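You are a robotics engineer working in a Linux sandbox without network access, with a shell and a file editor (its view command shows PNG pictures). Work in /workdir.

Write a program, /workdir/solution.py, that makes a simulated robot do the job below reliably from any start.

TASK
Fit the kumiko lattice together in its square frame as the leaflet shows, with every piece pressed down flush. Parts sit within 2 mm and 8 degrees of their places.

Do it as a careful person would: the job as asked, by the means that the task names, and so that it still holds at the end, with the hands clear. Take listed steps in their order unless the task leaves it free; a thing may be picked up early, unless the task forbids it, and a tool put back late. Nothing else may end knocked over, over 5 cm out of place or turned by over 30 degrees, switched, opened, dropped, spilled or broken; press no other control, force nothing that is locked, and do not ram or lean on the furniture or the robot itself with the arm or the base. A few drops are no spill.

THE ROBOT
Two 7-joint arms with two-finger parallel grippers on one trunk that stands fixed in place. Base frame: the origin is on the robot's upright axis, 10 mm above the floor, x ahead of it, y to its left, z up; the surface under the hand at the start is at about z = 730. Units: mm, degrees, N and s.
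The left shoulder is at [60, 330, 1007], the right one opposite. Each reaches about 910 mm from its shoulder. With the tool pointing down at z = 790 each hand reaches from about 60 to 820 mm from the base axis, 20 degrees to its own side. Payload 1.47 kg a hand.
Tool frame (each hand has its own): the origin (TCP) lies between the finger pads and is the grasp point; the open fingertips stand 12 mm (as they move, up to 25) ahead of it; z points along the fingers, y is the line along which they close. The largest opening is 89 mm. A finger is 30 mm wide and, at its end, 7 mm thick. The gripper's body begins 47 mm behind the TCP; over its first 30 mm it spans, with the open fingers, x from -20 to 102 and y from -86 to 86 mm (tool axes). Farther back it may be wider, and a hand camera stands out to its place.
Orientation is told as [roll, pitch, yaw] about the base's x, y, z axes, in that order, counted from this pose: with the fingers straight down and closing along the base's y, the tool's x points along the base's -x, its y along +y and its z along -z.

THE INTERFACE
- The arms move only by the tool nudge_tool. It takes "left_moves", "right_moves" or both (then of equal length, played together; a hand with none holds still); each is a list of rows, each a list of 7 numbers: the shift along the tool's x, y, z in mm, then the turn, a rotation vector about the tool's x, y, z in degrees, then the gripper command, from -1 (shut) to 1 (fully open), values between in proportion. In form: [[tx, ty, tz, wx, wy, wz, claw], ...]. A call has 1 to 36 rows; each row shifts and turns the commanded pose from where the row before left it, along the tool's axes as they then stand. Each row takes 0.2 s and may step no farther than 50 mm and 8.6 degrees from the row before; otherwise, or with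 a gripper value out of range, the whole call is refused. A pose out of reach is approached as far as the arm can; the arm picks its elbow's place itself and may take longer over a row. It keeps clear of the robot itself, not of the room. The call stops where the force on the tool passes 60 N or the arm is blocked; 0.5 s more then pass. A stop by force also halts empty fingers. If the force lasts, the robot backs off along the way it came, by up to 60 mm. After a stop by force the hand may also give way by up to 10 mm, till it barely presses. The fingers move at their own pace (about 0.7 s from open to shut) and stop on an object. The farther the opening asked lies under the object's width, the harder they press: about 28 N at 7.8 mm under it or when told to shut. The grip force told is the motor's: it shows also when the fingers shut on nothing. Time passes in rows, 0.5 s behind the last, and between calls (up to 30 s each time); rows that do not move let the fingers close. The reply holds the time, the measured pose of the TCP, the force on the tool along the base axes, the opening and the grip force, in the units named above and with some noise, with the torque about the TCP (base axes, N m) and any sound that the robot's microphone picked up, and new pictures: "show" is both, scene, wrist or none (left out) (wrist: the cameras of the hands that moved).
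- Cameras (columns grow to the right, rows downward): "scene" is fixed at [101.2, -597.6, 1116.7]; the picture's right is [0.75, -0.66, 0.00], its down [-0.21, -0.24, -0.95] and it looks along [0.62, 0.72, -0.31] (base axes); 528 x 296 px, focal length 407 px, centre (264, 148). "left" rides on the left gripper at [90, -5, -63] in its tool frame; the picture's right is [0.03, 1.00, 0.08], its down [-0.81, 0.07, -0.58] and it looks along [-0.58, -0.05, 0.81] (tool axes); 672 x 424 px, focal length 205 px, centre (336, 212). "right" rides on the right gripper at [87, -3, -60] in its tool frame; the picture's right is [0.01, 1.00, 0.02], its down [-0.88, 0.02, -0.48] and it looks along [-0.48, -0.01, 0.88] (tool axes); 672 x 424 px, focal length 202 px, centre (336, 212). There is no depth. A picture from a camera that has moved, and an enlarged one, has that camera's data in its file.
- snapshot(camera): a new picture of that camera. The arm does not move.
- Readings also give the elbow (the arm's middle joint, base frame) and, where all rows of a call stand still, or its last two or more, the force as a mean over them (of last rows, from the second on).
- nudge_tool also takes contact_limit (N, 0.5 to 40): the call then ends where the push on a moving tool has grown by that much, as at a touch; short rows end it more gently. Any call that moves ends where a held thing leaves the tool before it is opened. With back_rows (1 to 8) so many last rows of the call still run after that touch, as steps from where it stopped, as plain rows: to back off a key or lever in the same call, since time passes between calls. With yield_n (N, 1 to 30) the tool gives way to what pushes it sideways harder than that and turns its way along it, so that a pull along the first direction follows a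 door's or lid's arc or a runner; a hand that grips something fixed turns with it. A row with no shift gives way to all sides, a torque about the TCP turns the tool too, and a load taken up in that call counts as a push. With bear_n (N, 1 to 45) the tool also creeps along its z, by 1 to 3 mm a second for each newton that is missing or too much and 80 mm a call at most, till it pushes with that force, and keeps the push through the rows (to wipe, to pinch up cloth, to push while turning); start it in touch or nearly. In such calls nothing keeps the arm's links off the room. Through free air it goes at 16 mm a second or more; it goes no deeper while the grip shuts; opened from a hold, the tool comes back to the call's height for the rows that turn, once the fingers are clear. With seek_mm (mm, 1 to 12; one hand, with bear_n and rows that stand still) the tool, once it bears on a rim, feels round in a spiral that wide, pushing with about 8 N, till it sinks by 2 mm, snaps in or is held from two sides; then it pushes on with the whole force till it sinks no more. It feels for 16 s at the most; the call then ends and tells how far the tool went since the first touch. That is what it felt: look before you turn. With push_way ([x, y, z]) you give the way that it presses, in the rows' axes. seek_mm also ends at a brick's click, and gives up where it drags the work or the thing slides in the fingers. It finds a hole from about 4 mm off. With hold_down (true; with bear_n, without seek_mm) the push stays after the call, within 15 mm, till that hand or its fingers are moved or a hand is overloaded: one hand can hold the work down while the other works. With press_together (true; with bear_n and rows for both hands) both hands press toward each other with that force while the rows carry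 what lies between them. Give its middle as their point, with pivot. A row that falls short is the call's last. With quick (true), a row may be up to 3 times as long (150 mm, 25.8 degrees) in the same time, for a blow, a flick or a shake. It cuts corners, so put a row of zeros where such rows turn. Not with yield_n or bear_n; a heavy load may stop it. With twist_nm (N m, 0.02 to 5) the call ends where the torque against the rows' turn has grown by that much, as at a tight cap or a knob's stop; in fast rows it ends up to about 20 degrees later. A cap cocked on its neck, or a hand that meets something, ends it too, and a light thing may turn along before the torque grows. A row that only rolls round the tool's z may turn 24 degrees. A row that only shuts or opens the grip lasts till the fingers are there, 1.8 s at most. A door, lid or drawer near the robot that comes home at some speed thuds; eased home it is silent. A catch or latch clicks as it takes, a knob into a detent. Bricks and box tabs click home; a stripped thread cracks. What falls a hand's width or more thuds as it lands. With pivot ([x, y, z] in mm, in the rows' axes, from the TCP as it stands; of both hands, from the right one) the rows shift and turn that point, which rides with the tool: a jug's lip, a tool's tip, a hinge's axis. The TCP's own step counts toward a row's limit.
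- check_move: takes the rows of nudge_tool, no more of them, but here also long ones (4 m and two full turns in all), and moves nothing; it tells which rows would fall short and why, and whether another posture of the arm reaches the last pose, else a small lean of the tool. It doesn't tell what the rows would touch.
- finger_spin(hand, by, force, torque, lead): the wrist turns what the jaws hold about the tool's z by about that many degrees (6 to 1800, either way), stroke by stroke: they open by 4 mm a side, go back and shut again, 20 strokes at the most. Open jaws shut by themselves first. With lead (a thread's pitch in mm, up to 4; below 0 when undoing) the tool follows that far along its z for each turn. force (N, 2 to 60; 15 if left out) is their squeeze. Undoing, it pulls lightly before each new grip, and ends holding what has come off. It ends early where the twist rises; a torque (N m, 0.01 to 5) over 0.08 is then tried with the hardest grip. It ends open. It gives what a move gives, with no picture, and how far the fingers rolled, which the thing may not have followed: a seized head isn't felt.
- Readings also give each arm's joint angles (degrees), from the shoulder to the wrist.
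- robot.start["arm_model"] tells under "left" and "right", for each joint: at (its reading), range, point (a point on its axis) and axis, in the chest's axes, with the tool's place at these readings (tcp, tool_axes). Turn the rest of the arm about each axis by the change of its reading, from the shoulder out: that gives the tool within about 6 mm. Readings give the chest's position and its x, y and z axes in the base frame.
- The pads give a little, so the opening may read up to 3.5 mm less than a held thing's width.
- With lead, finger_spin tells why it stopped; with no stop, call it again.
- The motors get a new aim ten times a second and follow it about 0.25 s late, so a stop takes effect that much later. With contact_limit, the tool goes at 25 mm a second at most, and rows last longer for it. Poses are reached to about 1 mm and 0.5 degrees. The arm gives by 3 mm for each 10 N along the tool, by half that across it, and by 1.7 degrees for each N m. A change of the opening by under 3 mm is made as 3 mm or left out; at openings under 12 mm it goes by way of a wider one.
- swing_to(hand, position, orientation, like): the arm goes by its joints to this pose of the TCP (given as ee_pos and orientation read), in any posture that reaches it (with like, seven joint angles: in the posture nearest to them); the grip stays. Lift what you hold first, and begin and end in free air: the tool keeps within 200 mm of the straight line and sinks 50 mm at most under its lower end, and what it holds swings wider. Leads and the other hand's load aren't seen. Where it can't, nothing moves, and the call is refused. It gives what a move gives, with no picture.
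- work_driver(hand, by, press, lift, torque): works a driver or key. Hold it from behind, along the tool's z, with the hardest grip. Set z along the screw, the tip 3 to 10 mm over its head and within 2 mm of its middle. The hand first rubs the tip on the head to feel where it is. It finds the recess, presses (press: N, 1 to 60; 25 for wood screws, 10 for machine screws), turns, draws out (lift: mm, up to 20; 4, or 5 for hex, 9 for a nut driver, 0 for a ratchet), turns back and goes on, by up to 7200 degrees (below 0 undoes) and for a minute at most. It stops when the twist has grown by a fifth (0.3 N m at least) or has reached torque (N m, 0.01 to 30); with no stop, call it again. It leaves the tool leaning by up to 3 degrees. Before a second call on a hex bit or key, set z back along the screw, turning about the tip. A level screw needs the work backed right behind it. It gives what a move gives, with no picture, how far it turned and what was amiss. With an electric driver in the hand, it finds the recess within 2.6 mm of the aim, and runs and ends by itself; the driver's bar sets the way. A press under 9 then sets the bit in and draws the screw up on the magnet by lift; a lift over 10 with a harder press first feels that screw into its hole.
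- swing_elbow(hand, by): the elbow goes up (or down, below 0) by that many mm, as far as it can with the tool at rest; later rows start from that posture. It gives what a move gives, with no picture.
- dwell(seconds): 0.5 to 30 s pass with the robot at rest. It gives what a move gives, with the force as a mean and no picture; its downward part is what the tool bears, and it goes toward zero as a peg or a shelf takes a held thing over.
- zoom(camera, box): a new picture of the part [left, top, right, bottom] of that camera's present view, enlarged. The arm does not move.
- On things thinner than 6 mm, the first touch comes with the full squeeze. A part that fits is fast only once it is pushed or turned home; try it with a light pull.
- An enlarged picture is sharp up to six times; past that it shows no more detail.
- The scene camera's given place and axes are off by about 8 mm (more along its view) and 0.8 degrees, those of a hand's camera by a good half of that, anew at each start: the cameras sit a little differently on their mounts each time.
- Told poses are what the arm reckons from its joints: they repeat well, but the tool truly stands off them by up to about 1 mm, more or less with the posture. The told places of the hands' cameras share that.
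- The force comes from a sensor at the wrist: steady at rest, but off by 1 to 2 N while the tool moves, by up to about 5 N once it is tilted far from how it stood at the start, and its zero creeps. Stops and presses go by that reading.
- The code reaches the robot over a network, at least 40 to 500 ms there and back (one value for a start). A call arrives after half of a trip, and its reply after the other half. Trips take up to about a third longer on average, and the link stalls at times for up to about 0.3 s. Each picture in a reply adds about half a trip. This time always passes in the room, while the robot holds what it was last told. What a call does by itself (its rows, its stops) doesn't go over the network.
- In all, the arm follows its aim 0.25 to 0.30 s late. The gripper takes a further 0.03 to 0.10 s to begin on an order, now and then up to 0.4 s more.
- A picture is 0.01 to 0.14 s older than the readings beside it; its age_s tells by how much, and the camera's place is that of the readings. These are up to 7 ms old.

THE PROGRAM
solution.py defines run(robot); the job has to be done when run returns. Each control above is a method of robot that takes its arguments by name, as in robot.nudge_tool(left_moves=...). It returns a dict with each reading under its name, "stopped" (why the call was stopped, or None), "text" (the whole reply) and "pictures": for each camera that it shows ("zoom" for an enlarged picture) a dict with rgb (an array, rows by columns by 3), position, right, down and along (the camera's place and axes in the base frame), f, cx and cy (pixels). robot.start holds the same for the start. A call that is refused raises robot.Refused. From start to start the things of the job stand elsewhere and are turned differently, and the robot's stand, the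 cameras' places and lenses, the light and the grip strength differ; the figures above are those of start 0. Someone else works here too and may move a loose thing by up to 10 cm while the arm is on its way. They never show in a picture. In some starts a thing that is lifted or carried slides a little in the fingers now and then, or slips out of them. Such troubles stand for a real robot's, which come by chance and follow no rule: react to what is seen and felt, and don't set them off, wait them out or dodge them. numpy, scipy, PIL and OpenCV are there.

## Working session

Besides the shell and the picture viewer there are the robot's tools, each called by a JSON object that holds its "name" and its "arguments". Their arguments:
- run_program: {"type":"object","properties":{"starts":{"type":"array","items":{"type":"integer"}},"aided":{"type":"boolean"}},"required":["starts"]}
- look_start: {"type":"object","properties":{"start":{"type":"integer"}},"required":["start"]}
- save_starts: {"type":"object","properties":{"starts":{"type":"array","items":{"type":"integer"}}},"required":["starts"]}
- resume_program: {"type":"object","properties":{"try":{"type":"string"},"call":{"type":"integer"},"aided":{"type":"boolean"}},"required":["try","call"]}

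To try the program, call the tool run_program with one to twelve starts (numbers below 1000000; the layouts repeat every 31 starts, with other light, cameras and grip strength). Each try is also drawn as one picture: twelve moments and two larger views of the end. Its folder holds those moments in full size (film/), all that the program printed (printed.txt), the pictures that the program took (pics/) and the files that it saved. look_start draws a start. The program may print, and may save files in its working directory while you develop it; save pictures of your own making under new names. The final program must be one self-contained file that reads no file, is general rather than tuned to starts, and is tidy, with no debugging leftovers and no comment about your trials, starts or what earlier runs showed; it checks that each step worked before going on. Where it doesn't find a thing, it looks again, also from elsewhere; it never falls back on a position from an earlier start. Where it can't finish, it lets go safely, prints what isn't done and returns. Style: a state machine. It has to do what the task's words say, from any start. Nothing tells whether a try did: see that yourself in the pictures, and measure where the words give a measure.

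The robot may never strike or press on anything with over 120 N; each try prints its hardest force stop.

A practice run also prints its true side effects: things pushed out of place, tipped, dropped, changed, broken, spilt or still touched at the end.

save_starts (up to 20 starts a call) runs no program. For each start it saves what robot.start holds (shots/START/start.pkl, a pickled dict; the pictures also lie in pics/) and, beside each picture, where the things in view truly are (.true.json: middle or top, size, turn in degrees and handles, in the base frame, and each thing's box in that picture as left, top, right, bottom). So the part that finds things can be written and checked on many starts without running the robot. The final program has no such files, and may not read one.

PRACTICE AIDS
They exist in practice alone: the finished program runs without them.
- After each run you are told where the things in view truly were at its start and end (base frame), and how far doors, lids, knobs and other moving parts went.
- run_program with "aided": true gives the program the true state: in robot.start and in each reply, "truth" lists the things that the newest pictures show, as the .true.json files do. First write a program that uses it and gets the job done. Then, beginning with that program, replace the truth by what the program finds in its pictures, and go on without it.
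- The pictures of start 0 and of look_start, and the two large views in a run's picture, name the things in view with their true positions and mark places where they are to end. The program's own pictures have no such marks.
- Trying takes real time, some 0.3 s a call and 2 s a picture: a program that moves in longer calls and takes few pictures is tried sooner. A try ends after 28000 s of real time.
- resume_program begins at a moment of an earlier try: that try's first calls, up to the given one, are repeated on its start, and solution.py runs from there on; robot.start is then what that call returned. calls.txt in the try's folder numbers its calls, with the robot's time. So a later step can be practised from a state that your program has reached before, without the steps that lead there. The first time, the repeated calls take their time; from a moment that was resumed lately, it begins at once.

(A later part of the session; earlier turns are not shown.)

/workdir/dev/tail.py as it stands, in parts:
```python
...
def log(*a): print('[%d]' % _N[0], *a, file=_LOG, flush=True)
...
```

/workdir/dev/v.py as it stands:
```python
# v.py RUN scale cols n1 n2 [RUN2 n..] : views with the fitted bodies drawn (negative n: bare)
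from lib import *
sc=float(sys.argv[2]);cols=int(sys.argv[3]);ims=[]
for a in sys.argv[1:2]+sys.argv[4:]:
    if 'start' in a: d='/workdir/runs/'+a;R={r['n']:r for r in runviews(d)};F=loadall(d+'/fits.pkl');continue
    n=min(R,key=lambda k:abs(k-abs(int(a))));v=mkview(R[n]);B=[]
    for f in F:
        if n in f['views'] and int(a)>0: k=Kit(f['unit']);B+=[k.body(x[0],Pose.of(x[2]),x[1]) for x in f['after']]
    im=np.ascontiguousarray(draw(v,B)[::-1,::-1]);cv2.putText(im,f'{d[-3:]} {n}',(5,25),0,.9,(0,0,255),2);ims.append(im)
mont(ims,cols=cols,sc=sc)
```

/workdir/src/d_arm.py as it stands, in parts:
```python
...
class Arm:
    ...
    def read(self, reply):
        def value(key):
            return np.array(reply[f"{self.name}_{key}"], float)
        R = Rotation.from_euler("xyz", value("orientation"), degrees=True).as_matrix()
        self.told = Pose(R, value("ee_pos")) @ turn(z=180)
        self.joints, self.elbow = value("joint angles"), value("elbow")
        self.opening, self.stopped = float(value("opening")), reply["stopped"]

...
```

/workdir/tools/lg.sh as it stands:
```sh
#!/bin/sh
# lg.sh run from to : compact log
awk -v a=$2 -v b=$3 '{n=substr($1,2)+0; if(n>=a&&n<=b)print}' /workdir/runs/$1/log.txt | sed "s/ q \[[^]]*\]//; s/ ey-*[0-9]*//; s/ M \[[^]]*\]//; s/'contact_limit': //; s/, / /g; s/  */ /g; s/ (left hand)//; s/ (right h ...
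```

{"name": "run_program", "arguments": {"starts": [327,254,341,342]}}

```text
start 327: the program ran to its end; ended at 1413 s after 604 calls; force stops 0; side effects: none; picture: runs/042_start327/film.png
truly, at the start (base frame, mm): lattice frame middle [673.0, -39.0, 769.0], turned -93.0 degrees; long bar middle [702.0, 110.0, 763.0], turned -6.0 degrees; long bar middle [699.0, 137.0, 763.0], turned -7.0 degrees; long bar middle [710.0, 183.0, 763.0], turned -11.0 degrees; long bar middle [700.0, 228.0, 763.0], turned 170.0 degrees; cross piece middle [704.0, -190.0, 763.0], turned 7.0 degrees; cross piece middle [702.0, -237.0, 763.0], turned -11.0 degrees; cross piece middle [700.0, -271.0, 763.0], turned -26.0 degrees; cross piece middle [722.0, -348.0, 763.0], turned 55.0 degrees; cross piece middle [582.0, -188.0, 763.0], turned 134.0 degrees; cross piece middle [582.0, -234.0, 763.0], turned -2.0 degrees; cross piece middle [599.0, -266.0, 763.0], turned -10.0 degrees; cross piece middle [590.0, -310.0, 763.0], turned 0.0 degrees; green diamond middle [543.0, 138.0, 763.0], turned -149.0 degrees; green diamond middle [664.0, 333.0, 760.0], turned -6.0 degrees; green diamond middle [724.0, 282.0, 763.0], turned 45.0 degrees
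truly, at the end (base frame, mm): lattice frame middle [667.0, -38.0, 769.0], turned -94.0 degrees; long bar middle [634.0, -36.0, 774.0], turned -94.0 degrees; long bar middle [701.0, -40.0, 774.0], turned -94.0 degrees; long bar middle [670.0, -5.0, 774.0], turned -4.0 degrees; long bar middle [665.0, -71.0, 774.0], turned 176.0 degrees; cross piece middle [729.0, -109.0, 774.0], turned -49.0 degrees; cross piece middle [596.0, -100.0, 774.0], turned 41.0 degrees; cross piece middle [606.0, 33.0, 774.0], turned -49.0 degrees; cross piece middle [738.0, 23.0, 774.0], turned 41.0 degrees; cross piece middle [738.0, 23.0, 774.0], turned 131.0 degrees; cross piece middle [596.0, -100.0, 774.0], turned 131.0 degrees; cross piece middle [606.0, 33.0, 774.0], turned 40.0 degrees; cross piece middle [729.0, -109.0, 774.0], turned 41.0 degrees; green diamond middle [734.0, -43.0, 774.0], turned 176.0 degrees; green diamond middle [601.0, -33.0, 774.0], turned 86.0 degrees; green diamond middle [672.0, 28.0, 774.0], turned -3.0 degrees
Setback in line_up: letting the piece in did not succeed
The lattice is complete.

start 254: the program ran to its end; ended at 1164 s after 519 calls; force stops 0; side effects: none; picture: runs/042_start254/film.png
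truly, at the start (base frame, mm): lattice frame middle [661.0, -1.0, 771.0], turned -91.0 degrees; long bar middle [686.0, 144.0, 765.0], turned -1.0 degrees; long bar middle [605.0, 197.0, 765.0], turned 6.0 degrees; long bar middle [680.0, 216.0, 765.0], turned -175.0 degrees; long bar middle [702.0, 262.0, 765.0], turned -173.0 degrees; cross piece middle [734.0, -167.0, 765.0], turned -19.0 degrees; cross piece middle [732.0, -213.0, 765.0], turned 13.0 degrees; cross piece middle [739.0, -260.0, 765.0], turned -145.0 degrees; cross piece middle [764.0, -315.0, 765.0], turned 17.0 degrees; cross piece middle [638.0, -150.0, 765.0], turned 170.0 degrees; cross piece middle [630.0, -198.0, 765.0], turned 177.0 degrees; cross piece middle [630.0, -252.0, 765.0], turned 169.0 degrees; cross piece middle [611.0, -293.0, 765.0], turned 162.0 degrees; green diamond middle [506.0, 30.0, 763.0], turned 83.0 degrees; green diamond middle [612.0, 319.0, 765.0], turned 146.0 degrees; green diamond middle [745.0, 307.0, 765.0], turned -174.0 degrees
truly, at the end (base frame, mm): lattice frame middle [662.0, -1.0, 771.0], turned -91.0 degrees; long bar middle [626.0, 0.0, 777.0], turned -91.0 degrees; long bar middle [697.0, -1.0, 777.0], turned -91.0 degrees; long bar middle [662.0, 35.0, 777.0], turned 179.0 degrees; long bar middle [661.0, -36.0, 777.0], turned 179.0 degrees; cross piece middle [592.0, 71.0, 777.0], turned -46.0 degrees; cross piece middle [734.0, 69.0, 777.0], turned 44.0 degrees; cross piece middle [732.0, -73.0, 777.0], turned 134.0 degrees; cross piece middle [589.0, -70.0, 777.0], turned 44.0 degrees; cross piece middle [589.0, -70.0, 777.0], turned 134.0 degrees; cross piece middle [734.0, 69.0, 777.0], turned 135.0 degrees; cross piece middle [732.0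, -72.0, 777.0], turned -136.0 degrees; cross piece middle [592.0, 72.0, 777.0], turned -136.0 degrees; green diamond middle [663.0, 70.0, 777.0], turned 88.0 degrees; green diamond middle [733.0, -2.0, 777.0], turned 89.0 degrees; green diamond middle [591.0, 1.0, 777.0], turned 179.0 degrees
The lattice is complete.

start 341: the program ran to its end; ended at 1222 s after 615 calls; force stops 0; side effects: none; picture: runs/042_start341/film.png
truly, at the start (base frame, mm): lattice frame middle [692.0, 75.0, 755.0], turned -90.0 degrees; long bar middle [692.0, 228.0, 749.0], turned 0.0 degrees; long bar middle [702.0, 269.0, 749.0], turned 1.0 degrees; long bar middle [676.0, 298.0, 749.0], turned 6.0 degrees; long bar middle [678.0, 347.0, 749.0], turned 1.0 degrees; cross piece middle [724.0, -92.0, 749.0], turned 3.0 degrees; cross piece middle [747.0, -116.0, 749.0], turned 0.0 degrees; cross piece middle [794.0, -248.0, 749.0], turned -179.0 degrees; cross piece middle [741.0, -202.0, 749.0], turned 40.0 degrees; cross piece middle [640.0, -71.0, 749.0], turned 3.0 degrees; cross piece middle [626.0, -115.0, 749.0], turned 1.0 degrees; cross piece middle [642.0, -142.0, 749.0], turned 4.0 degrees; cross piece middle [629.0, -196.0, 749.0], turned 169.0 degrees; green diamond middle [546.0, 455.0, 745.0], turned 50.0 degrees; green diamond middle [641.0, 412.0, 749.0], turned -115.0 degrees; green diamond middle [730.0, 405.0, 749.0], turned -17.0 degrees
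truly, at the end (base frame, mm): lattice frame middle [692.0, 75.0, 755.0], turned -90.0 degrees; long bar middle [728.0, 75.0, 760.0], turned -90.0 degrees; long bar middle [656.0, 75.0, 760.0], turned -90.0 degrees; long bar middle [692.0, 111.0, 760.0], turned 0.0 degrees; long bar middle [692.0, 39.0, 760.0], turned 0.0 degrees; cross piece middle [621.0, 4.0, 760.0], turned 45.0 degrees; cross piece middle [621.0, 147.0, 760.0], turned 135.0 degrees; cross piece middle [763.0, 3.0, 760.0], turned -45.0 degrees; cross piece middle [764.0, 147.0, 760.0], turned 45.0 degrees; cross piece middle [621.0, 4.0, 760.0], turned 135.0 degrees; cross piece middle [764.0, 3.0, 760.0], turned 45.0 degrees; cross piece middle [621.0, 147.0, 760.0], turned 45.0 degrees; cross piece middle [764.0, 147.0, 760.0], turned 135.0 degrees; green diamond middle [764.0, 75.0, 760.0], turned -90.0 degrees; green diamond middle [620.0, 75.0, 760.0], turned 180.0 degrees; green diamond middle [692.0, 4.0, 760.0], turned -91.0 degrees
Setback in carry: the piece slipped out of the fingers
Setback in carry: the piece slipped out of the fingers
The lattice is complete.

start 342: the program ran to its end; ended at 1056 s after 545 calls; force stops 0; side effects: none; picture: runs/042_start342/film.png
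truly, at the start (base frame, mm): lattice frame middle [662.0, -1.0, 758.0], turned -98.0 degrees; long bar middle [654.0, 164.0, 753.0], turned 4.0 degrees; long bar middle [640.0, 196.0, 753.0], turned 1.0 degrees; long bar middle [678.0, 223.0, 753.0], turned 179.0 degrees; long bar middle [655.0, 265.0, 753.0], turned 176.0 degrees; cross piece middle [713.0, -152.0, 753.0], turned 162.0 degrees; cross piece middle [761.0, -185.0, 753.0], turned -173.0 degrees; cross piece middle [724.0, -232.0, 753.0], turned 161.0 degrees; cross piece middle [705.0, -305.0, 753.0], turned 83.0 degrees; cross piece middle [580.0, -148.0, 753.0], turned -4.0 degrees; cross piece middle [605.0, -190.0, 753.0], turned -8.0 degrees; cross piece middle [583.0, -215.0, 753.0], turned 5.0 degrees; cross piece middle [580.0, -281.0, 753.0], turned -7.0 degrees; green diamond middle [462.0, 152.0, 749.0], turned -88.0 degrees; green diamond middle [617.0, 359.0, 753.0], turned -157.0 degrees; green diamond middle [711.0, 334.0, 753.0], turned 100.0 degrees
truly, at the end (base frame, mm): lattice frame middle [663.0, -1.0, 758.0], turned -98.0 degrees; long bar middle [698.0, -6.0, 764.0], turned -98.0 degrees; long bar middle [628.0, 3.0, 764.0], turned -98.0 degrees; long bar middle [658.0, -36.0, 764.0], turned 172.0 degrees; long bar middle [668.0, 34.0, 764.0], turned 172.0 degrees; cross piece middle [603.0, 77.0, 764.0], turned -52.0 degrees; cross piece middle [584.0, -61.0, 764.0], turned -143.0 degrees; cross piece middle [741.0, 59.0, 764.0], turned -143.0 degrees; cross piece middle [722.0, -80.0, 764.0], turned -53.0 degrees; cross piece middle [741.0, 59.0, 764.0], turned -52.0 degrees; cross piece middle [585.0, -61.0, 764.0], turned -52.0 degrees; cross piece middle [602.0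, 77.0, 764.0], turned 38.0 degrees; cross piece middle [722.0, -80.0, 764.0], turned 38.0 degrees; green diamond middle [732.0, -11.0, 764.0], turned -98.0 degrees; green diamond middle [593.0, 8.0, 764.0], turned -98.0 degrees; green diamond middle [672.0, 68.0, 764.0], turned 173.0 degrees
Setback in approach: the piece is not where it was
The lattice is complete.
```

```bash
cd /workdir; python3 tools/ev.py 042; grep -h "\] cal " runs/042*/log.txt; d=runs/042_start327; n=$(grep -n TROUBLE $d/log.txt | head -1 | cut -d: -f1); sed -n "$((n-75)),$((n+8))p" $d/log.txt | sed -e "s/'push_way': [^}]*//" -e 's/ q \[.*ey-\?[0-9]*//' | cut -c1-200
```

```text
254 [519] 1164s F12 v0.48 p-0.5..0.5 i0.72/2.2 found17 w2.0@195 rev1.00 => The lattice is complete.
327 [604] 1413s F13 v0.49 p-3.8..0.4 i0.63/1.2 found16 found17 slid4@405 w2.0@408 w2.5@409 slid4@412 w2.0@414 w2.5@415 slid4@418 w2.0@420 w2.5@421 {422 TROUBLE letting the piece in did not succeed} set_down@429 found6 slid2@465 rev0.99 => The lattice is complete.
341 [615] 1222s F12 v0.50 p-2.1..1.3 i0.64/1.5 found17 {99 TROUBLE the piece slipped out of the fingers} found16 set_down@251 set_down@295 {308 TROUBLE the piece slipped out of the fingers} found11 slid3@427 rev0.98 => The lattice is complete.
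342 [545] 1056s F12 v0.00 p-1.0..1.1 i0.67/1.8 found17 {493 TROUBLE the piece is not where it was} found1 rev0.98 => The lattice is complete.
[24] cal 243.62063664194494 [661.42   0.53 777.98   0.     0.    -0.89] [0.65 0.3  0.67 0.74 0.32 0.6  0.62 0.73 0.72] datums [0.59, -0.59]
[40] cal 243.67492993143418 [661.44   0.53 777.88   0.     0.    -0.89] [0.64 0.3  0.65 0.75 0.33 0.61 0.61 0.74 0.73] datums [0.6, -0.6]
[24] cal 227.98650640741548 [672.03 -36.38 778.76   0.     0.    -2.53] [0.98 0.32 0.66 0.59 1.04 1.39 0.68 1.8 ] datums [0.8, -0.8]
[39] cal 228.57815816797876 [672.33 -36.71 776.35   0.     0.    -2.49] [0.96 0.35 1.21 0.36 1.12 1.33 0.91 1.89] datums [2.05, -2.05]
[24] cal 247.09981922541007 [691.68  75.55 759.23   0.     0.    -0.04] [0.21 0.26 0.32 0.38 0.19 0.25 0.42 0.21 0.12] datums [-0.75, 0.75]
[39] cal 246.60177030427585 [691.48  75.55 760.08   0.     0.    -0.04] [0.34 0.24 0.38 0.46 0.21 0.21 0.41 0.35 0.42] datums [-0.39, 0.39]
[24] cal 239.66938111623028 [662.59  -1.1  763.68   0.     0.    -7.61] [0.23 0.05 0.49 0.5  0.14 0.29 0.48 0.4  0.38] datums [0.85, -0.85]
[39] cal 239.3813270077393 [662.47  -1.1  764.17   0.     0.    -7.61] [0.34 0.17 0.66 0.42 0.28 0.32 0.54 0.44 0.41] datums [0.31, -0.31]
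[385]   . r nudge 2  t 874.3 [623.9, 43.8, 810.2] [0.5, 14.9, -137.3] F [-1.5, -0.7, 3.2] M [0.02, 0.0, 0.0] op 12.1 g 0.1  
[386]   . r nudge 4  t 876.0 [623.9, 43.7, 827.7] [0.4, 14.8, -137.2] F [0.7, 0.0, -0.5] M [0.01, 0.07, 0.01] op 12.3 g 0.1  
[386] STATE press near left upper cross piece
[387]   . r nudge 2  t 877.6 [623.9, 44.0, 827.6] [0.4, 14.8, -137.2] F [0.6, 0.2, -0.5] M [-0.01, 0.06, 0.0] op 0.0 g 21.3  
[388]   . r nudge 8  t 880.1 [610.4, 32.4, 832.1] [0.0, 0.1, -137.5] F [0.6, -0.4, -0.5] M [0.07, 0.09, -0.01] op 0.0 g 21.0  
[389]   . r nudge 10 {'contact_limit': 2.5} t 883.2 [611.1, 32.7, 812.3] [0.0, 0.0, -137.0] F [0.4, 0.1, 0.4] M [0.0, 0.06, 0.0] op 0.0 g 21.9 S 10 (right hand): TOUCH;  
[390]   . r nudge 6 {'bear_n': 10.0, } t 885.3 [611.5, 33.7, 812.2] [0.0, 0.3, -137.0] F [-3.3, -2.3, 10.4] M [0.0, 0.16, -0.02] op 0.0 g 21.7  
[391]   . r nudge 3  t 886.9 [609.9, 32.5, 818.6] [0.0, 0.0, -137.0] F [0.6, -0.2, -0.4] M [0.02, 0.09, -0.01] op 0.0 g 21.2  
[392]   . r nudge 2  t 888.2 [612.2, 34.2, 827.9] [0.0, 0.1, -137.0] F [0.3, 0.0, -0.7] M [-0.01, 0.05, -0.01] op 0.0 g 21.4  
[392] RES press 0.1
[392] STATE inspect near left upper cross piece
[393]   . r nudge 8  t 891.4 [585.6, 8.9, 829.5] [0.0, 15.2, -137.2] F [0.4, -0.3, -0.8] M [0.06, 0.03, 0.01] op 88.9 g 0.0  
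[394]     fit fit_lattice frame 11 moved [ 0.05  0.46  0.64 -0.06 -0.05  0.08] sup 0.74
[394]     fit inspect cross 1 moved [-0.02  0.37 -0.44 -0.22 -0.09 -0.39] sup 0.93
[394] RES inspect [-0.02  0.37 -0.44 -0.22 -0.09 -0.39] 0.93
[394] STATE choose near left upper cross piece
[394] STATE approach near right upper cross piece
[394] plan R l10 d15 m7 c2.9 op 15.8 at [ 583.1 -232.8  765.6   -0.     0.    -1.4]
[395]   . r nudge 13  t 896.0 [593.0, -233.1, 821.3] [0.1, -10.0, 178.8] F [0.7, -0.4, -0.2] M [0.07, 0.1, -0.03] op 15.6 g 0.1  
[396]     fit refit cross 1 moved [ 0.58 -1.02 -0.14 -0.   -0.07 -0.14] sup 0.76
[396]     fit refit cross 1 moved [ 0.81 -0.99  0.16 -0.07 -0.59 -0.11] sup 0.76
[396] RES seen 0.76
[396] STATE grasp near right upper cross piece
[397]   . r nudge 2  t 898.0 [592.8, -233.9, 817.3] [0.1, -10.0, 178.3] F [0.4, -0.2, -0.5] M [0.03, 0.07, -0.01] op 15.6 g 0.0  
[398]   . r nudge 3 {'contact_limit': 3.0} t 899.5 [593.1, -234.3, 806.1] [0.1, -10.0, 178.4] F [0.6, -0.4, -0.1] M [0.06, 0.08, -0.02] op 15.6 g 0.0  
[399]   . r nudge 9 {'contact_limit': 3.0} t 902.3 [593.0, -234.0, 788.5] [-0.4, -9.9, 178.5] F [0.4, -0.5, -0.4] M [0.08, 0.08, -0.02] op 15.6 g 0.2  
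[400]   . r nudge 2  t 903.9 [593.1, -234.0, 788.7] [-0.4, -9.9, 178.5] F [0.5, -0.6, -0.2] M [0.1, 0.07, -0.03] op 7.3 g 28.1  
[401]   . r nudge 3  t 905.4 [592.8, -234.2, 796.4] [-0.4, -9.9, 178.4] F [0.4, -0.4, -0.5] M [0.06, 0.07, -0.03] op 7.3 g 28.0  
[401] STATE carry near right upper cross piece
[402]   . r nudge 13  t 909.0 [611.8, -107.4, 833.8] [0.1, -10.1, 132.8] F [0.8, -0.4, -0.4] M [0.07, 0.11, -0.01] op 7.3 g 27.9  
[403]   . r nudge 3 {'contact_limit': 2.5} t 910.5 [611.1, -107.0, 822.7] [0.0, -9.6, 132.3] F [0.8, -0.4, -0.6] M [0.06, 0.12, 0.0] op 7.3 g 28.1  
[403] STATE line_up near right upper cross piece
[405]     fit fit_lattice frame 12 moved [-2.52 -0.28  0.3   0.08 -0.26 -0.02] sup 0.76
[405]     fit line_up cross 1 moved [ 0.04 -0.73  0.61  0.27  0.02  0.05] sup 0.38
[405]     fit line_up cross 1 moved [ 2.77 -0.24  7.38  0.25  1.6  -0.15] sup 0.51
[405] held vs plan [ 2.63 -0.24  4.08  0.25  1.6  -0.15] off [ 3.82  1.75 27.75  0.01  1.33 -0.47]
[405] STATE let_in near right upper cross piece
[406]   . r nudge 8  t 914.7 [608.9, -105.9, 816.7] [-0.2, -8.6, 132.7] F [1.6, -1.3, 2.5] M [0.14, 0.14, -0.03] op 7.3 g 27.9  
[407]   . r nudge 5 {'contact_limit': 2.5} t 915.9 [608.9, -106.0, 815.1] [-0.1, -8.4, 132.7] F [2.1, -0.1, -0.7] M [0.01, 0.07, -0.04] op 7.3 g 28.2 S 1 (right hand): TOUCH;  
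[407] RES wiggle 1.6 from 20.0
[408]   . r nudge 35 {'bear_n': 2.5, } t 923.9 [608.9, -105.6, 811.7] [-0.1, -7.9, 132.9] F [3.6, -1.5, 3.2] M [0.08, 0.02, -0.13] op 6.8 g 27.9  
[408] RES wiggle 2.0 from 16.6
[409]   . r nudge 35 {'bear_n': 2.5, } t 931.8 [608.5, -106.0, 811.7] [-0.4, -8.5, 132.6] F [7.4, -1.6, 2.0] M [0.11, 0.01, -0.21] op 6.8 g 27.8  
[409] RES wiggle 2.5 from 16.6
[410]   . r nudge 35 {'bear_n': 2.5, } t 939.8 [605.7, -104.4, 811.5] [0.1, -7.9, 132.9] F [3.6, -1.6, 3.7] M [0.09, 0.05, -0.13] op 7.3 g 28.2  
[410] RES sank to [-1.27 -0.61 16.38 -0.09 -0.37  0.15]
[410] STATE line_up near right upper cross piece
[412]     fit fit_lattice frame 12 moved [-2.75  0.1   0.81  0.06 -0.24 -0.54] sup 0.79
[412]     fit line_up cross 1 moved [ 0.19 -0.1  -0.29 -0.05 -0.25 -0.05] sup 0.57
[412]     fit line_up cross 1 moved [ 0.03 -0.12  2.51 -0.03 -0.31 -0.03] sup 0.59
[412] held vs plan [ 2.81 -0.34  3.78  0.2   1.35 -0.2 ] off [ 1.81  1.17 15.53 -0.1  -0.62  0.64]
[412] STATE let_in near right upper cross piece
[413]   . r nudge 2 {'contact_limit': 2.5} t 942.8 [605.6, -104.6, 811.6] [-0.1, -8.3, 132.7] F [1.9, 0.1, -0.2] M [0.03, 0.07, -0.06] op 6.8 g 28.0 S 2 (right hand): TOUCH;  
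[413] RES wiggle 1.6 from 15.7
[414]   . r nudge 35 {'bear_n': 2.5, } t 950.8 [605.3, -104.7, 811.4] [-0.3, -8.3, 132.4] F [2.6, -1.8, 2.2] M [0.06, 0.0, -0.07] op 6.8 g 28.5  
[414] RES wiggle 2.0 from 15.5
[415]   . r nudge 35 {'bear_n': 2.5, } t 958.8 [605.1, -104.8, 811.3] [0.0, -8.4, 131.9] F [5.1, -1.5, 2.7] M [0.07, 0.04, -0.14] op 6.8 g 28.0  
[415] RES wiggle 2.5 from 15.4
[416]   . r nudge 35 {'bear_n': 2.5, } t 966.8 [604.2, -104.4, 811.5] [0.1, -8.5, 131.9] F [5.5, -1.9, 2.3] M [0.06, -0.05, -0.17] op 7.3 g 28.0  
[416] RES sank to [ 0.62  0.16 15.6  -0.11 -0.02 -0.36]
[416] STATE line_up near right upper cross piece
[418]     fit fit_lattice frame 12 moved [-0.67  0.41  0.8   0.02 -0.24 -0.18] sup 0.79
[418]     fit line_up cross 1 moved [ 0.02  0.31 -0.11 -0.01 -0.08 -0.03] sup 0.61
[418]     fit line_up cross 1 moved [-0.54  0.04  0.82  0.1  -1.95  0.23] sup 0.66
[418] held vs plan [ 2.83 -0.02  3.68  0.19  1.27 -0.23] off [ 1.72  0.66 15.46 -0.1  -0.08 -0.21]
[418] STATE let_in near right upper cross piece
[419]   . r nudge 2 {'contact_limit': 2.5} t 969.9 [604.1, -104.2, 811.5] [-0.3, -8.4, 132.2] F [1.0, -0.7, -0.3] M [0.04, 0.01, -0.04] op 6.8 g 27.6 S 2 (right hand): TOUCH;  
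[419] RES wiggle 1.6 from 15.4
[420]   . r nudge 35 {'bear_n': 2.5, } t 977.8 [604.0, -104.2, 811.4] [-0.3, -8.4, 132.0] F [1.7, -1.8, 3.5] M [0.07, 0.01, -0.03] op 6.8 g 27.8  
[420] RES wiggle 2.0 from 15.3
[421]   . r nudge 35 {'bear_n': 2.5, } t 985.8 [604.1, -104.2, 811.4] [-0.1, -8.7, 132.1] F [3.4, -1.6, 4.1] M [0.05, -0.01, -0.14] op 6.8 g 28.4  
[421] RES wiggle 2.5 from 15.4
[422]   . r nudge 35 {'bear_n': 2.5, } t 993.8 [603.2, -104.0, 811.3] [0.1, -8.4, 131.9] F [4.9, -1.9, 3.8] M [0.07, -0.02, -0.16] op 7.3 g 27.7  
[422] RES sank to [ 0.78  0.18 15.25 -0.1  -0.18 -0.21]
[422] STATE line_up near right upper cross piece
[422] TROUBLE letting the piece in did not succeed
[422] STATE recover near right upper cross piece
[423]   . r nudge 10 {'contact_limit': 8.0} t 996.7 [599.9, -102.9, 838.4] [0.3, -8.8, 132.3] F [0.5, -0.5, -0.6] M [0.09, 0.07, -0.01] op 6.8 g 28.4  
[424]   . r nudge 13  t 1000.3 [520.2, -219.6, 982.1] [0.2, -0.2, 179.9] F [0.4, -0.1, -0.5] M [0.02, 0.04, -0.01] op 6.8 g 28.1  
[425]   . r swing 0  t 1002.7 [410.4, -349.3, 999.8] [0.0, 0.2, 179.9] F [0.5, -0.3, -0.4] M [0.04, 0.06, 0.0] op 6.8 g 27.7  
[426]   . r swing 0  t 1004.7 [410.2, -350.4, 999.8] [0.0, 0.2, 179.9] F [0.3, -0.2, -0.3] M [0.03, 0.03, 0.0] op 6.8 g 28.6  
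[427]   . l swing 0  t 1005.9 [410.1, 349.9, 1000.3] [0.0, 0.0, 179.8] F [-0.2, -0.1, 1.2] M [0.02, -0.02, 0.0] op 88.9 g 0.1  
[427] STATE choose near right upper cross piece
[427] STATE relay near right upper cross piece
```

```bash
cd /workdir; for d in runs/040_start327 runs/042_start327; do echo $d; grep -E "\] plan |held vs|RES sank|RES press" $d/log.txt | sed -e 's/ off .*//' -e 's/  */ /g' | awk '/plan [LR]/{printf "\n"} {printf "%s | ", $0}' | sed -e 's/\[[0-9]*\] //g' -e 's/RES //g' -e 's/held vs plan/held/g' | cut -c1-250; echo; done
```

```text
runs/040_start327
press -0.2 | 
plan L l8 d15 m-74 c3.9 op 15.7 at [697.9 140.1 767.7 0. 0. -6.2] | held [ 0.63 1.82 0.27 -0.14 -0.23 0.32] | sank to [-0.22 0.15 0.84 -0.08 -0.25 0.18] | press -4.7 | press -4.7 | 
plan L l0 d15 m-8 c1.6 op 17.9 at [704. 112.3 767.7 0. 0. -5.5] | held [-0.75 1.6 0.62 -0.15 -0.11 0.41] | sank to [ 0.17 0.24 0.94 0.3 -0.16 0.14] | press -4.1 | press -4.1 | 
plan L l0 d15 m-8 c1.6 op 17.9 at [710.6 185.5 767.5 -0. -0. -10.4] | held [ 0.2 2.03 -0.03 -0.27 0.05 0.38] | sank to [-0.22 -0.24 0.57 0.26 -0.03 -0.02] | press -4.3 | press -4.4 | 
plan L l0 d15 m-60 c1.9 op 17.9 at [701. 230.9 767.4 0. 0. -10.1] | held [ 0.05 1.89 0.32 -0.2 -0.41 0.44] | sank to [-0.3 -0.33 0.04 0.29 0.05 0.05] | press -4.6 | press -4.5 | 
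plan R l15 d15 m-3 c2.6 op 15.7 at [ 722.1 -346.8 767.6 -0. 0. 55. ] | held [ 0.67 -0.08 0.94 0.3 -0.04 0.4 ] | sank to [ 0.16 -0.32 6.86 -0.02 0.1 0.04] | press -0.1 | press -0.3 | 
plan R l8 d15 m-2 c2.0 op 15.7 at [ 705.5 -189.6 767.6 -0. -0. 7.4] | held [ 0.58 -0.45 -0.79 0.27 -0.23 0.09] | sank to [ 1.04 -0.07 -0.24 0.26 -0.1 -0.21] | press -0.5 | press -0.2 | 
plan R l0 d15 m0 c1.8 op 15.7 at [ 699.6 -269.7 767.5 -0. -0. -25.7] | held [-0.18 -0.64 0.69 0.03 -0.19 0.16] | sank to [ 0.39 0.22 0.64 0.08 -0.36 0.18] | press 0.0 | press -0.1 | 
plan R l0 d15 m0 c1.2 op 15.7 at [ 702. -235.5 767.8 -0.1 -0. -10.3] | held [-0.27 -0.08 -0.85 0.24 -0.17 0.15] | sank to [-0.33 0.78 0.86 -0.34 0. 0.08] | press -0.4 | press 0.0 | 
plan L l15 d15 m-3 c3.6 op 15.7 at [ 582. -188.9 767. -0.1 0. -45.6] | held [-0.75 1.19 0.16 0.13 0.28 0.5 ] | sank to [ 0.09 -0.77 11.19 -0.24 0.02 0.11] | press -4.8 | 
plan R l15 d15 m-11 c3.2 op 15.7 at [ 589.4 -309.9 767.6 -0. -0. 0.7] | held [ 0.86 -0.24 0.12 0.39 0.2 0.2 ] | sank to [-0.01 0.13 11.69 -0.31 -0.01 0. ] | press -0.1 | 
plan R l15 d15 m20 c3.7 op 15.7 at [ 599.3 -265.7 767.5 -0.1 -0. -9. ] | held [ 0.05 -0.67 -0.61 0.09 -0.08 0.39] | sank to [-0.29 -0.05 12.87 0.01 -0.42 0.26] | press -0.0 | 
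plan R l10 d15 m7 c2.9 op 15.7 at [ 583.3 -232.8 767.8 0.1 -0. -1.4] | held [ 1.1 -0.62 0.02 0.08 -0.16 -0.06] | sank to [-0.21 0.44 12.79 0.24 0.01 0.1 ] | press 0.1 | 
plan R l36 d15 m0 c4.0 op 60.2 at [542.8 140.3 767.4 -0. 0. 31.9] | held [ 0.29 -1.01 0.48 -0.37 -0.04 0.06] | sank to [ 0.28 -0.66 11.51 -0.17 0.07 0.19] | press -0.6 | 
plan L l0 d12 m0 c3.7 op 65.6 at [723.6 284.7 767.4 0. 0. 45.9] | held [ 0.31 1.63 -0.14 -0.15 -0.17 0.15] | sank to [-0.13 0.31 12.13 0.26 -0.18 -0.25] | press -4.1 | 
plan L l0 d12 m0 c3.3 op 60.2 at [663.4 335.9 763.7 -7.2 8.2 83.8] | held [-1.04 1.46 -0.23 -0.04 0.14 0.08] | sank to [ 0.12 -0.13 11.87 -0.21 -0.04 -0.04] | press -4.5 | 
plan L l36 d15 m0 c4.2 op 60.2 at [857.8 268.7 767.5 -0. 0. 37.5] | held [-0.5 1.8 -0.14 0.31 -0.31 0.07] | sank to [-0.28 -0.43 4.73 -0.41 -0.15 0.1 ] | press -5.2 | 
plan R l0 d12 m0 c5.1 op 65.2 at [ 587.5 -430.5 758.3 -0. 0. 0. ] | held [ 0.79 -0.59 1.29 -0.3 -0.02 0.03] | sank to [ 0.43 0.22 13.43 -0.19 0.05 -0.13] | press 0.1 | 

runs/042_start327
press -1.2 | press -3.8 | 
plan L l8 d15 m-75 c3.9 op 15.7 at [697.3 140.1 765.7 0. 0. -6.1] | held [ 1. 1.82 0.26 -0.08 -0.01 0.53] | sank to [ 0.41 0.09 1.78 0.07 -0.16 0.06] | press -1.0 | press -1.0 | 
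plan L l0 d15 m-8 c1.6 op 17.9 at [702.8 112.2 765.9 0. 0. -5.4] | held [ 0.56 1.45 0.04 -0.11 -0.07 0.44] | sank to [ 0.15 0.16 1.6 -0.06 -0.18 0.08] | press -0.8 | press -0.8 | 
plan L l0 d15 m-8 c1.6 op 17.9 at [709.2 185.3 766.1 -0. 0. -10.4] | held [-0.27 1.58 -0.53 -0.2 -0. 0.48] | sank to [ 0.71 -0.43 0.43 -0.11 0.05 0.14] | press -0.6 | press -1.2 | 
plan L l0 d15 m-61 c1.9 op 17.9 at [700.6 230.3 765.8 -0.1 0. -10.1] | held [ 0.19 1.96 0.8 -0.21 -0.01 0.52] | sank to [ 0.09 -0.28 0.51 -0.14 0.01 0.18] | press -1.1 | press -1.1 | 
plan R l15 d15 m-3 c2.6 op 15.8 at [ 721.8 -347.1 765.5 0. 0. 55.1] | held [ 0.1 -0.73 1.35 0.12 -0.09 0.06] | sank to [ 0.64 -0.22 7.02 -0.13 0.26 -0.24] | press 0.3 | press -0.2 | 
plan R l8 d15 m-2 c2.0 op 15.8 at [ 705.3 -189.9 765.6 -0. -0. 7.5] | held [ 0.75 -0.58 0.65 0.32 -0.01 -0.02] | sank to [-0.23 0.5 0.64 0.47 0.15 0.26] | press -0.2 | press -0.6 | 
plan R l0 d15 m0 c1.8 op 15.6 at [ 699.5 -270.1 765.4 -0. 0. -25.7] | held [ 0.77 -1.01 0.15 -0.04 -0.16 0.06] | sank to [-0.19 0.11 0.69 -0.21 0.16 0.17] | press -0.3 | press -0.2 | 
plan R l0 d15 m0 c1.2 op 15.8 at [ 701.8 -235.7 765.8 -0.1 -0. -10.3] | held [-0.04 0.3 0.49 0.2 -0.12 0.36] | sank to [-0.1 0.1 0.57 0.18 0.1 0.14] | press -0.4 | press -0.1 | 
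plan L l22 d15 m-4 c3.8 op 15.8 at [ 582.1 -189.4 765. -0.1 0. -45.7] | held [ 0.72 1.41 -0.19 0.29 -0.19 0.26] | sank to [ 0.42 0.01 12.55 -0.08 0.09 0.03] | press -0.8 | 
plan R l15 d15 m-11 c3.2 op 15.8 at [ 590.7 -310.3 765.6 -0.1 -0. 0.6] | held [ 1.04 -0.52 -0.21 0.16 0.26 0.1 ] | sank to [ 0.42 -0.46 11.84 0.1 0.31 0.42] | press 0.4 | 
plan R l15 d15 m20 c3.7 op 15.8 at [ 599.1 -266. 765.4 -0. -0. -8.9] | held [ 0.03 -0.33 0.08 -0.08 -0.19 -0.09] | sank to [-0.05 0.14 9.22 -0.28 0.1 0.05] | press 0.1 | 
plan R l10 d15 m7 c2.9 op 15.8 at [ 583.1 -232.8 765.6 -0. 0. -1.4] | held [ 2.63 -0.24 4.08 0.25 1.6 -0.15] | sank to [-1.27 -0.61 16.38 -0.09 -0.37 0.15] | held [ 2.81 -0.34 3.78 0.2 1.35 -0.2 ] | sank to [ 0.62 0.16 15.6 -0.11 -0.02 -0.36] | held 
plan R l10 d15 m7 c2.9 op 15.8 at [468.3 6.2 756.2 -0. -0. 84.3] | held [ 2.22 -0.37 1.55 0.09 -0.42 0.1 ] | sank to [-0.02 0.73 13.91 -0.11 0.08 -0.18] | press -0.5 | 
plan R l36 d15 m0 c4.0 op 60.4 at [540.2 136.3 765.4 -0. -0. 32.7] | held [ 0.91 -1.18 -0.27 -0.44 0.08 0.09] | sank to [-0.22 0.4 5.85 0.01 -0.14 -0.16] | press -0.2 | 
plan L l0 d12 m0 c3.1 op 60.4 at [662.2 336.2 762.4 -7.8 7.7 82.9] | held [-1.33 0.76 0.4 -0.14 0.02 0.03] | sank to [-0.11 0.01 12.69 0.13 -0.02 0.25] | press -0.4 | 
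plan L l0 d12 m0 c3.4 op 60.4 at [725.3 284. 765.5 -0.1 -0. 45.9] | held [-1.51 1.05 0.24 -0.02 0.25 0.06] | sank to [ 0.28 0.18 12.1 0.01 0.4 0.52] | press -1.0 | 
plan L l36 d15 m0 c4.2 op 60.4 at [856.6 269. 765.4 -0. 0. 37.2] | held [-1.79 0.36 0.24 0.32 -0.12 0.12] | sank to [-0.31 0.01 8.27 0.17 0.27 -0.07] | press -0.8 | 
plan R l0 d12 m0 c5.1 op 65.4 at [ 587.7 -431.9 756.4 -0. 0. 0. ] | held [-0.02 -0.73 -0.98 0.1 0.04 0.04] | sank to [ 0.16 0.14 11.57 -0.41 0.18 -0.38] | press -0.3 | 
```

```bash
cd /workdir/dev; python3 v.py 042_start327 1.1 2 396 405 412 418 2>&1 | tail -3; ls -t ../view | head -3
```

```text
a.png
b.png
c.png
```

View /workdir/view/a.png

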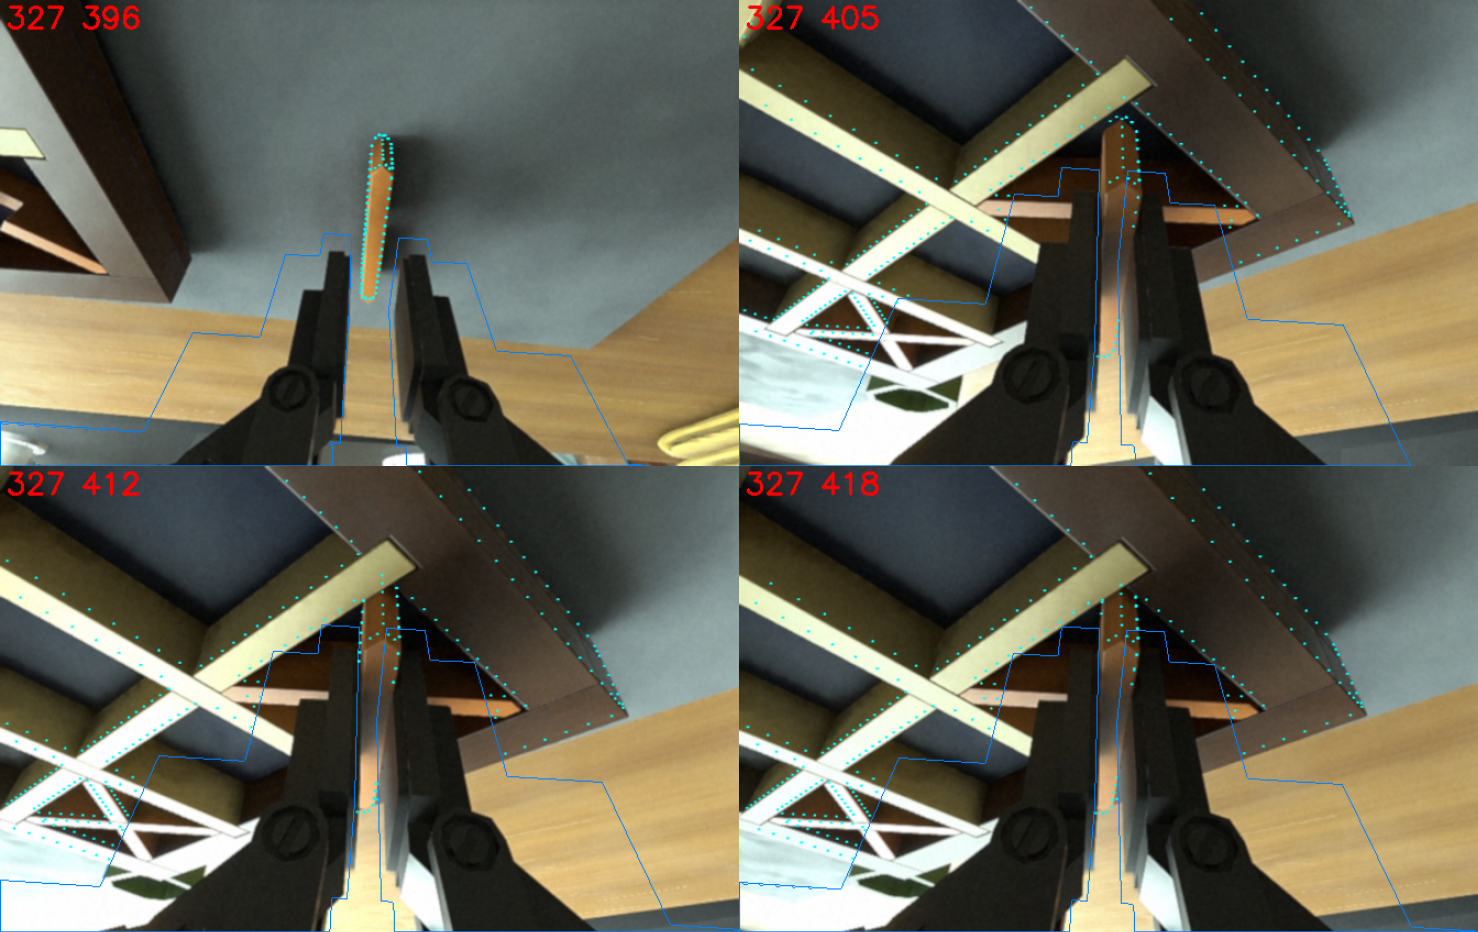

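```bash
cd /workdir; cat > /tmp/slid.py <<'EOF'
import glob,re,numpy as np
N=0;A=0
for d in sorted(sum((glob.glob(f'/workdir/runs/{b}*') for b in ('022','026','035','036','037','040','041','042')),[])):
    L=open(d+'/log.txt').read().split('\n')
    for i,l in enumerate(L):
        if 'held vs plan' in l:
            g=lambda s:[float(x) for x in re.findall(r'-?\d+\.?\d*',s)]
            a,b,h=g(L[i-2]),g(L[i-1]),g(l);N+=1
            if b[-1]>a[-1]+0.045:
                A+=1
                j=next((k for k in range(i,len(L)) if 'RES sank' in L[k]),None)
                w=sum('RES wiggle' in x for x in L[i:j])
                if abs(h[3])>1.2 or abs(h[1])>2: print(d[-12:],int(h[0]),L[i-1].split()[3],'firm',a[-1],'slid',b[-1],'held x%.1f z%.1f p%.1f'%(h[1],h[3],h[5]),'wig',w,'sank',g(L[j])[1:4])
print(N,A)
EOF
python3 /tmp/slid.py
```

```text
/022_start12 269 cross firm 0.48 slid 0.56 held x0.5 z1.4 p-0.5 wig 0 sank [0.15, -0.01, 1.33]
/022_start13 133 bar firm 0.64 slid 0.74 held x2.9 z-1.3 p1.9 wig 0 sank [0.04, -0.29, 16.27]
/022_start13 155 bar firm 0.73 slid 0.87 held x0.2 z-3.0 p2.5 wig 0 sank [-0.11, 0.34, 11.51]
/022_start13 185 bar firm 0.69 slid 0.76 held x0.2 z-3.2 p2.3 wig 0 sank [-0.01, 0.08, 9.73]
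/022_start13 329 cross firm 0.54 slid 0.59 held x-0.1 z-8.3 p-0.7 wig 0 sank [0.12, 0.14, 1.41]
/022_start15 64 bar firm 0.8 slid 0.86 held x-0.1 z-3.7 p1.4 wig 0 sank [-0.36, -0.26, 1.25]
/022_start16 315 cross firm 0.58 slid 0.66 held x0.8 z2.0 p-1.3 wig 0 sank [-0.58, -0.33, 13.37]
/022_start16 340 cross firm 0.64 slid 0.7 held x1.2 z1.7 p-1.7 wig 0 sank [-0.62, -0.15, 13.06]
/026_start43 449 cross firm 0.53 slid 0.59 held x0.1 z1.9 p-1.5 wig 0 sank [-0.31, -0.07, 9.15]
/026_start43 508 cross firm 0.63 slid 0.7 held x-0.7 z1.6 p-1.6 wig 0 sank [0.15, 0.63, 12.2]
/035_start29 92 bar firm 0.69 slid 0.8 held x0.0 z-3.4 p-1.9 wig 0 sank [-0.14, 0.02, 1.22]
/036_start59 95 bar firm 0.68 slid 0.78 held x-2.3 z-1.9 p1.0 wig 0 sank [-1.71, 0.41, 2.29]
037_start310 187 bar firm 0.42 slid 0.77 held x-2.1 z-7.3 p1.9 wig 1 sank [-0.61, 0.22, 2.94]
037_start310 363 cross firm 0.58 slid 0.67 held x0.2 z-1.5 p0.3 wig 0 sank [-0.26, -0.25, 10.43]
037_start310 484 diamond firm 0.29 slid 0.61 held x-0.7 z-7.0 p0.1 wig 0 sank [0.26, -0.14, 7.71]
037_start312 485 diamond firm 0.27 slid 0.63 held x-0.2 z8.0 p0.2 wig 3 sank [-0.31, -0.27, 19.09]
037_start313 268 cross firm 0.59 slid 0.69 held x1.7 z2.2 p-1.3 wig 0 sank [-0.2, 0.32, 2.23]
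037_start318 326 cross firm 0.47 slid 0.61 held x2.8 z2.0 p1.8 wig 1 sank [0.18, -0.09, 8.3]
037_start319 369 cross firm 0.58 slid 0.64 held x2.1 z1.2 p-1.1 wig 1 sank [0.57, 0.08, 12.25]
037_start320 63 bar firm 0.78 slid 0.83 held x-1.4 z-3.0 p1.1 wig 1 sank [-0.36, -0.12, 2.19]
037_start320 137 bar firm 0.57 slid 0.8 held x0.5 z-11.2 p4.8 wig 1 sank [0.57, 0.1, -4.1]
037_start320 165 bar firm 0.74 slid 0.79 held x-1.6 z-5.0 p0.2 wig 1 sank [0.08, -0.2, -4.88]
040_start323 348 cross firm 0.58 slid 0.63 held x-0.2 z-1.4 p-0.6 wig 0 sank [-0.98, 0.19, 11.56]
040_start325 66 bar firm 0.38 slid 0.76 held x1.3 z-12.0 p2.8 wig 0 sank [-0.8, 0.14, 1.88]
040_start326 65 bar firm 0.68 slid 0.83 held x0.0 z-5.6 p3.1 wig 1 sank [0.06, 0.07, 0.86]
040_start326 160 bar firm 0.63 slid 0.69 held x1.3 z-2.5 p2.0 wig 1 sank [1.95, 0.07, 1.55]
040_start326 364 cross firm 0.48 slid 0.59 held x-0.5 z-2.1 p-0.7 wig 1 sank [-0.49, -0.85, 8.59]
040_start329 239 bar firm 0.77 slid 0.82 held x1.5 z-2.7 p1.7 wig 1 sank [0.75, 0.08, -0.62]
040_start329 383 cross firm 0.55 slid 0.64 held x1.0 z2.6 p-0.8 wig 1 sank [-0.05, 0.24, 12.38]
040_start329 455 cross firm 0.62 slid 0.67 held x1.5 z1.7 p-1.9 wig 1 sank [-0.79, 0.1, 11.39]
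041_start335 262 bar firm 0.8 slid 0.86 held x0.3 z-2.0 p-0.3 wig 1 sank [-0.04, -0.05, 1.24]
041_start336 532 diamond firm 0.37 slid 0.62 held x0.8 z-5.6 p-1.0 wig 0 sank [0.83, -0.6, 12.94]
041_start340 366 cross firm 0.56 slid 0.63 held x2.0 z1.4 p-0.8 wig 1 sank [0.32, -0.07, 13.9]
042_start327 405 cross firm 0.38 slid 0.51 held x2.6 z4.1 p1.6 wig 3 sank [-1.27, -0.61, 16.38]
042_start327 418 cross firm 0.61 slid 0.66 held x2.8 z3.7 p1.3 wig 3 sank [0.78, 0.18, 15.25]
042_start327 465 cross firm 0.52 slid 0.63 held x2.2 z1.6 p-0.4 wig 1 sank [-0.02, 0.73, 13.91]
042_start341 427 cross firm 0.41 slid 0.69 held x0.7 z3.1 p-0.9 wig 0 sank [-0.1, 0.06, 14.77]
833 49
```

```bash
cd /workdir; sh tools/lg.sh 037_start312 474 505 2>/dev/null | sed -e "s/'push_way': [^}]*//" -e 's/ q \[.*ey-\?[0-9]*//' | cut -c1-180 | head -60; cd dev; python3 v.py 037_start312 0.9 2 476 485 492
```

```text
[474] fit fit_lattice frame 15 moved [-0.15 0.15 0.1 0.12 0.14 -0.01] sup 0.64
[474] fit inspect diamond 1 moved [ 0.39 -0.24 -0.3 0.16 0.32 -0.07] sup 0.86
[474] RES inspect [ 0.39 -0.24 -0.3 0.16 0.32 -0.07] 0.86
[474] STATE choose left diamond
[474] STATE approach right diamond
[474] plan L l0 d11 m0 c3.6 op 57.2 at [754.2 323.5 754.6 -0. -0. 79.4]
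[475] . l 20 t 1040.4 [754.2 323.5 803.5] [-0.1 0.0 124.2] F [0.9 -1.1 -0.3] op 57.7 g 0.2 
[476] fit refit diamond 1 moved [ 0.17 -0.23 0.06 0.02 -0.08 -0.2 ] sup 0.60
[476] fit refit diamond 1 moved [ 0.19 -0.2 0.03 0.07 -0.13 -0.2 ] sup 0.60
[476] RES seen 0.60
[476] STATE grasp right diamond
[477] . l 2 t 1042.3 [754.8 323.3 800.4] [-0.1 0.0 124.2] F [0.7 -1.2 -0.2] op 57.7 g 0.0 
[478] . l 3 {3.0} t 1043.8 [754.4 324.3 788.9] [0.1 -0.3 124.2] F [0.7 -1.6 0.0] op 57.7 g 0.0 
[479] . l 8 {3.0} t 1046.2 [755.2 323.1 774.7] [-0.2 0.0 124.2] F [0.9 -1.3 -0.3] op 57.7 g 0.0 
[480] . l 2 t 1048.2 [755.2 322.8 774.6] [-0.2 0.0 124.2] F [0.9 -1.1 -0.4] op 48.4 g 21.7 
[481] . l 3 t 1049.7 [755.3 322.8 783.0] [-0.2 0.0 124.2] F [0.8 -1.3 0.0] op 48.4 g 22.0 
[481] STATE carry right diamond
[482] . l 21 t 1054.8 [604.6 -88.2 817.7] [-0.2 -0.2 -137.7] F [1.0 -1.4 -0.5] op 48.0 g 21.5 
[483] . l 3 {2.5} t 1056.3 [604.8 -88.5 807.3] [-0.1 -0.2 -137.2] F [0.7 -1.3 0.0] op 48.0 g 21.4 
[483] STATE line_up right diamond
[485] fit fit_lattice frame 16 moved [ 0.09 0.06 0.25 -0.01 0.19 0. ] sup 0.67
[485] fit line_up diamond 1 moved [-2.53 -2.77 2.2 0.33 -0.25 0.01] sup 0.27
[485] fit line_up diamond 1 moved [ 0.39 0.3 10.8 -0.16 0.23 -0. ] sup 0.63
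[485] held vs plan [-0.19 -0.29 7.97 -0.16 0.23 -0. ] off [ 0.82 0.07 29.89 -0.23 0.25 0.32]
[485] STATE let_in right diamond
[486] . l 9 t 1060.5 [603.5 -88.5 796.8] [-0.3 0.2 -137.7] F [1.2 -1.5 0.7] op 48.0 g 21.2 
[487] . l 6 {2.5} t 1061.9 [603.5 -88.3 796.8] [-0.4 0.2 -137.7] F [0.8 -1.0 0.8] op 48.0 g 21.7 S 3: TOUCH; 
[487] RES wiggle 1.6 from 19.4
[488] . l 35 {'bear_n': 2.5 } t 1069.8 [603.8 -89.1 796.7] [0.1 0.1 -137.3] F [1.9 -1.7 2.2] o
[488] RES wiggle 2.0 from 19.3
[489] . l 35 {'bear_n': 2.5 } t 1077.7 [604.2 -88.6 796.6] [0.1 0.3 -137.6] F [1.1 -0.8 2.8]
[489] RES wiggle 2.5 from 19.2
[490] . l 35 {'bear_n': 2.5 } t 1085.5 [603.6 -88.8 796.5] [-0.1 -0.1 -137.4] F [0.9 -2.8 1.9] 
[490] RES sank to [-0.31 -0.27 19.09 -0.16 0.18 0.12]
[490] STATE line_up right diamond
[492] fit fit_lattice frame 16 moved [-0.12 -0.13 0.12 0. 0.12 0.03] sup 0.71
[492] fit line_up diamond 1 moved [-0.25 0.15 -0.3 -0.11 -0.06 0.01] sup 0.58
[492] fit line_up diamond 1 moved [-0.3 0.1 2.66 -0.13 -0.03 0. ] sup 0.58
[492] held vs plan [-0.44 -0.14 7.67 -0.28 0.17 0.01] off [-0.45 0.01 18.93 -0.28 0.19 0.1 ]
[492] STATE let_in right diamond
[493] . l 6 {2.5} t 1088.4 [603.7 -87.7 796.7] [-0.1 -0.1 -137.5] F [0.4 -1.1 0.8] op 48.0 g 21.6 S 2: TOUCH; 
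[493] RES wiggle 1.6 from 19.1
[494] . l 35 {'bear_n': 2.5 } t 1096.3 [604.1 -89.1 796.9] [-0.2 0.4 -137.5] F [1.2 -1.3 1.1] o
[494] RES wiggle 2.0 from 19.3
[495] . l 35 {'bear_n': 2.5 } t 1104.2 [603.6 -89.4 796.8] [-0.2 0.2 -137.6] F [0.5 -0.7 0.4] 
[495] RES wiggle 2.5 from 19.2
[496] . l 35 {'bear_n': 2.5 } t 1112.1 [604.0 -88.7 796.8] [-0.1 0.1 -137.6] F [0.3 -0.5 2.3] 
[496] RES sank to [-0.03 0.16 19.23 -0.14 0.05 -0.1 ]
[496] STATE line_up right diamond
[498] fit fit_lattice frame 16 moved [ 0.18 0.21 0.06 -0. 0.12 0.01] sup 0.71
[498] fit line_up diamond 1 moved [ 0.03 -0.32 -0.36 0.05 -0.09 0.04] sup 0.58
[498] fit line_up diamond 1 moved [-0.01 -0.36 2.59 0.03 -0.07 0.04] sup 0.58
[498] held vs plan [-0.41 -0.46 7.31 -0.23 0.08 0.05] off [-0.2 -0.36 18.92 -0.08 -0.04 -0.06]
[498] STATE let_in right diamond
[499] . l 6 {2.5} t 1115.0 [603.9 -88.4 796.8] [-0.2 0.2 -137.5] F [0.8 -0.9 0.9] op 48.0 g 21.9 S 3: TOUCH; 
[499] RES wiggle 1.6 from 18.9
[500] . l 35 {'bear_n': 2.5 } t 1122.9 [603.8 -88.6 796.8] [-0.3 0.1 -137.4] F [0.6 -1.2 0.8]
[500] RES wiggle 2.0 from 18.9
[501] . l 35 {'bear_n': 2.5 } t 1130.9 [604.7 -89.1 796.9] [-0.1 0.4 -137.5] F [0.9 -1.9 1.3] 
[501] RES wiggle 2.5 from 19.0
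```

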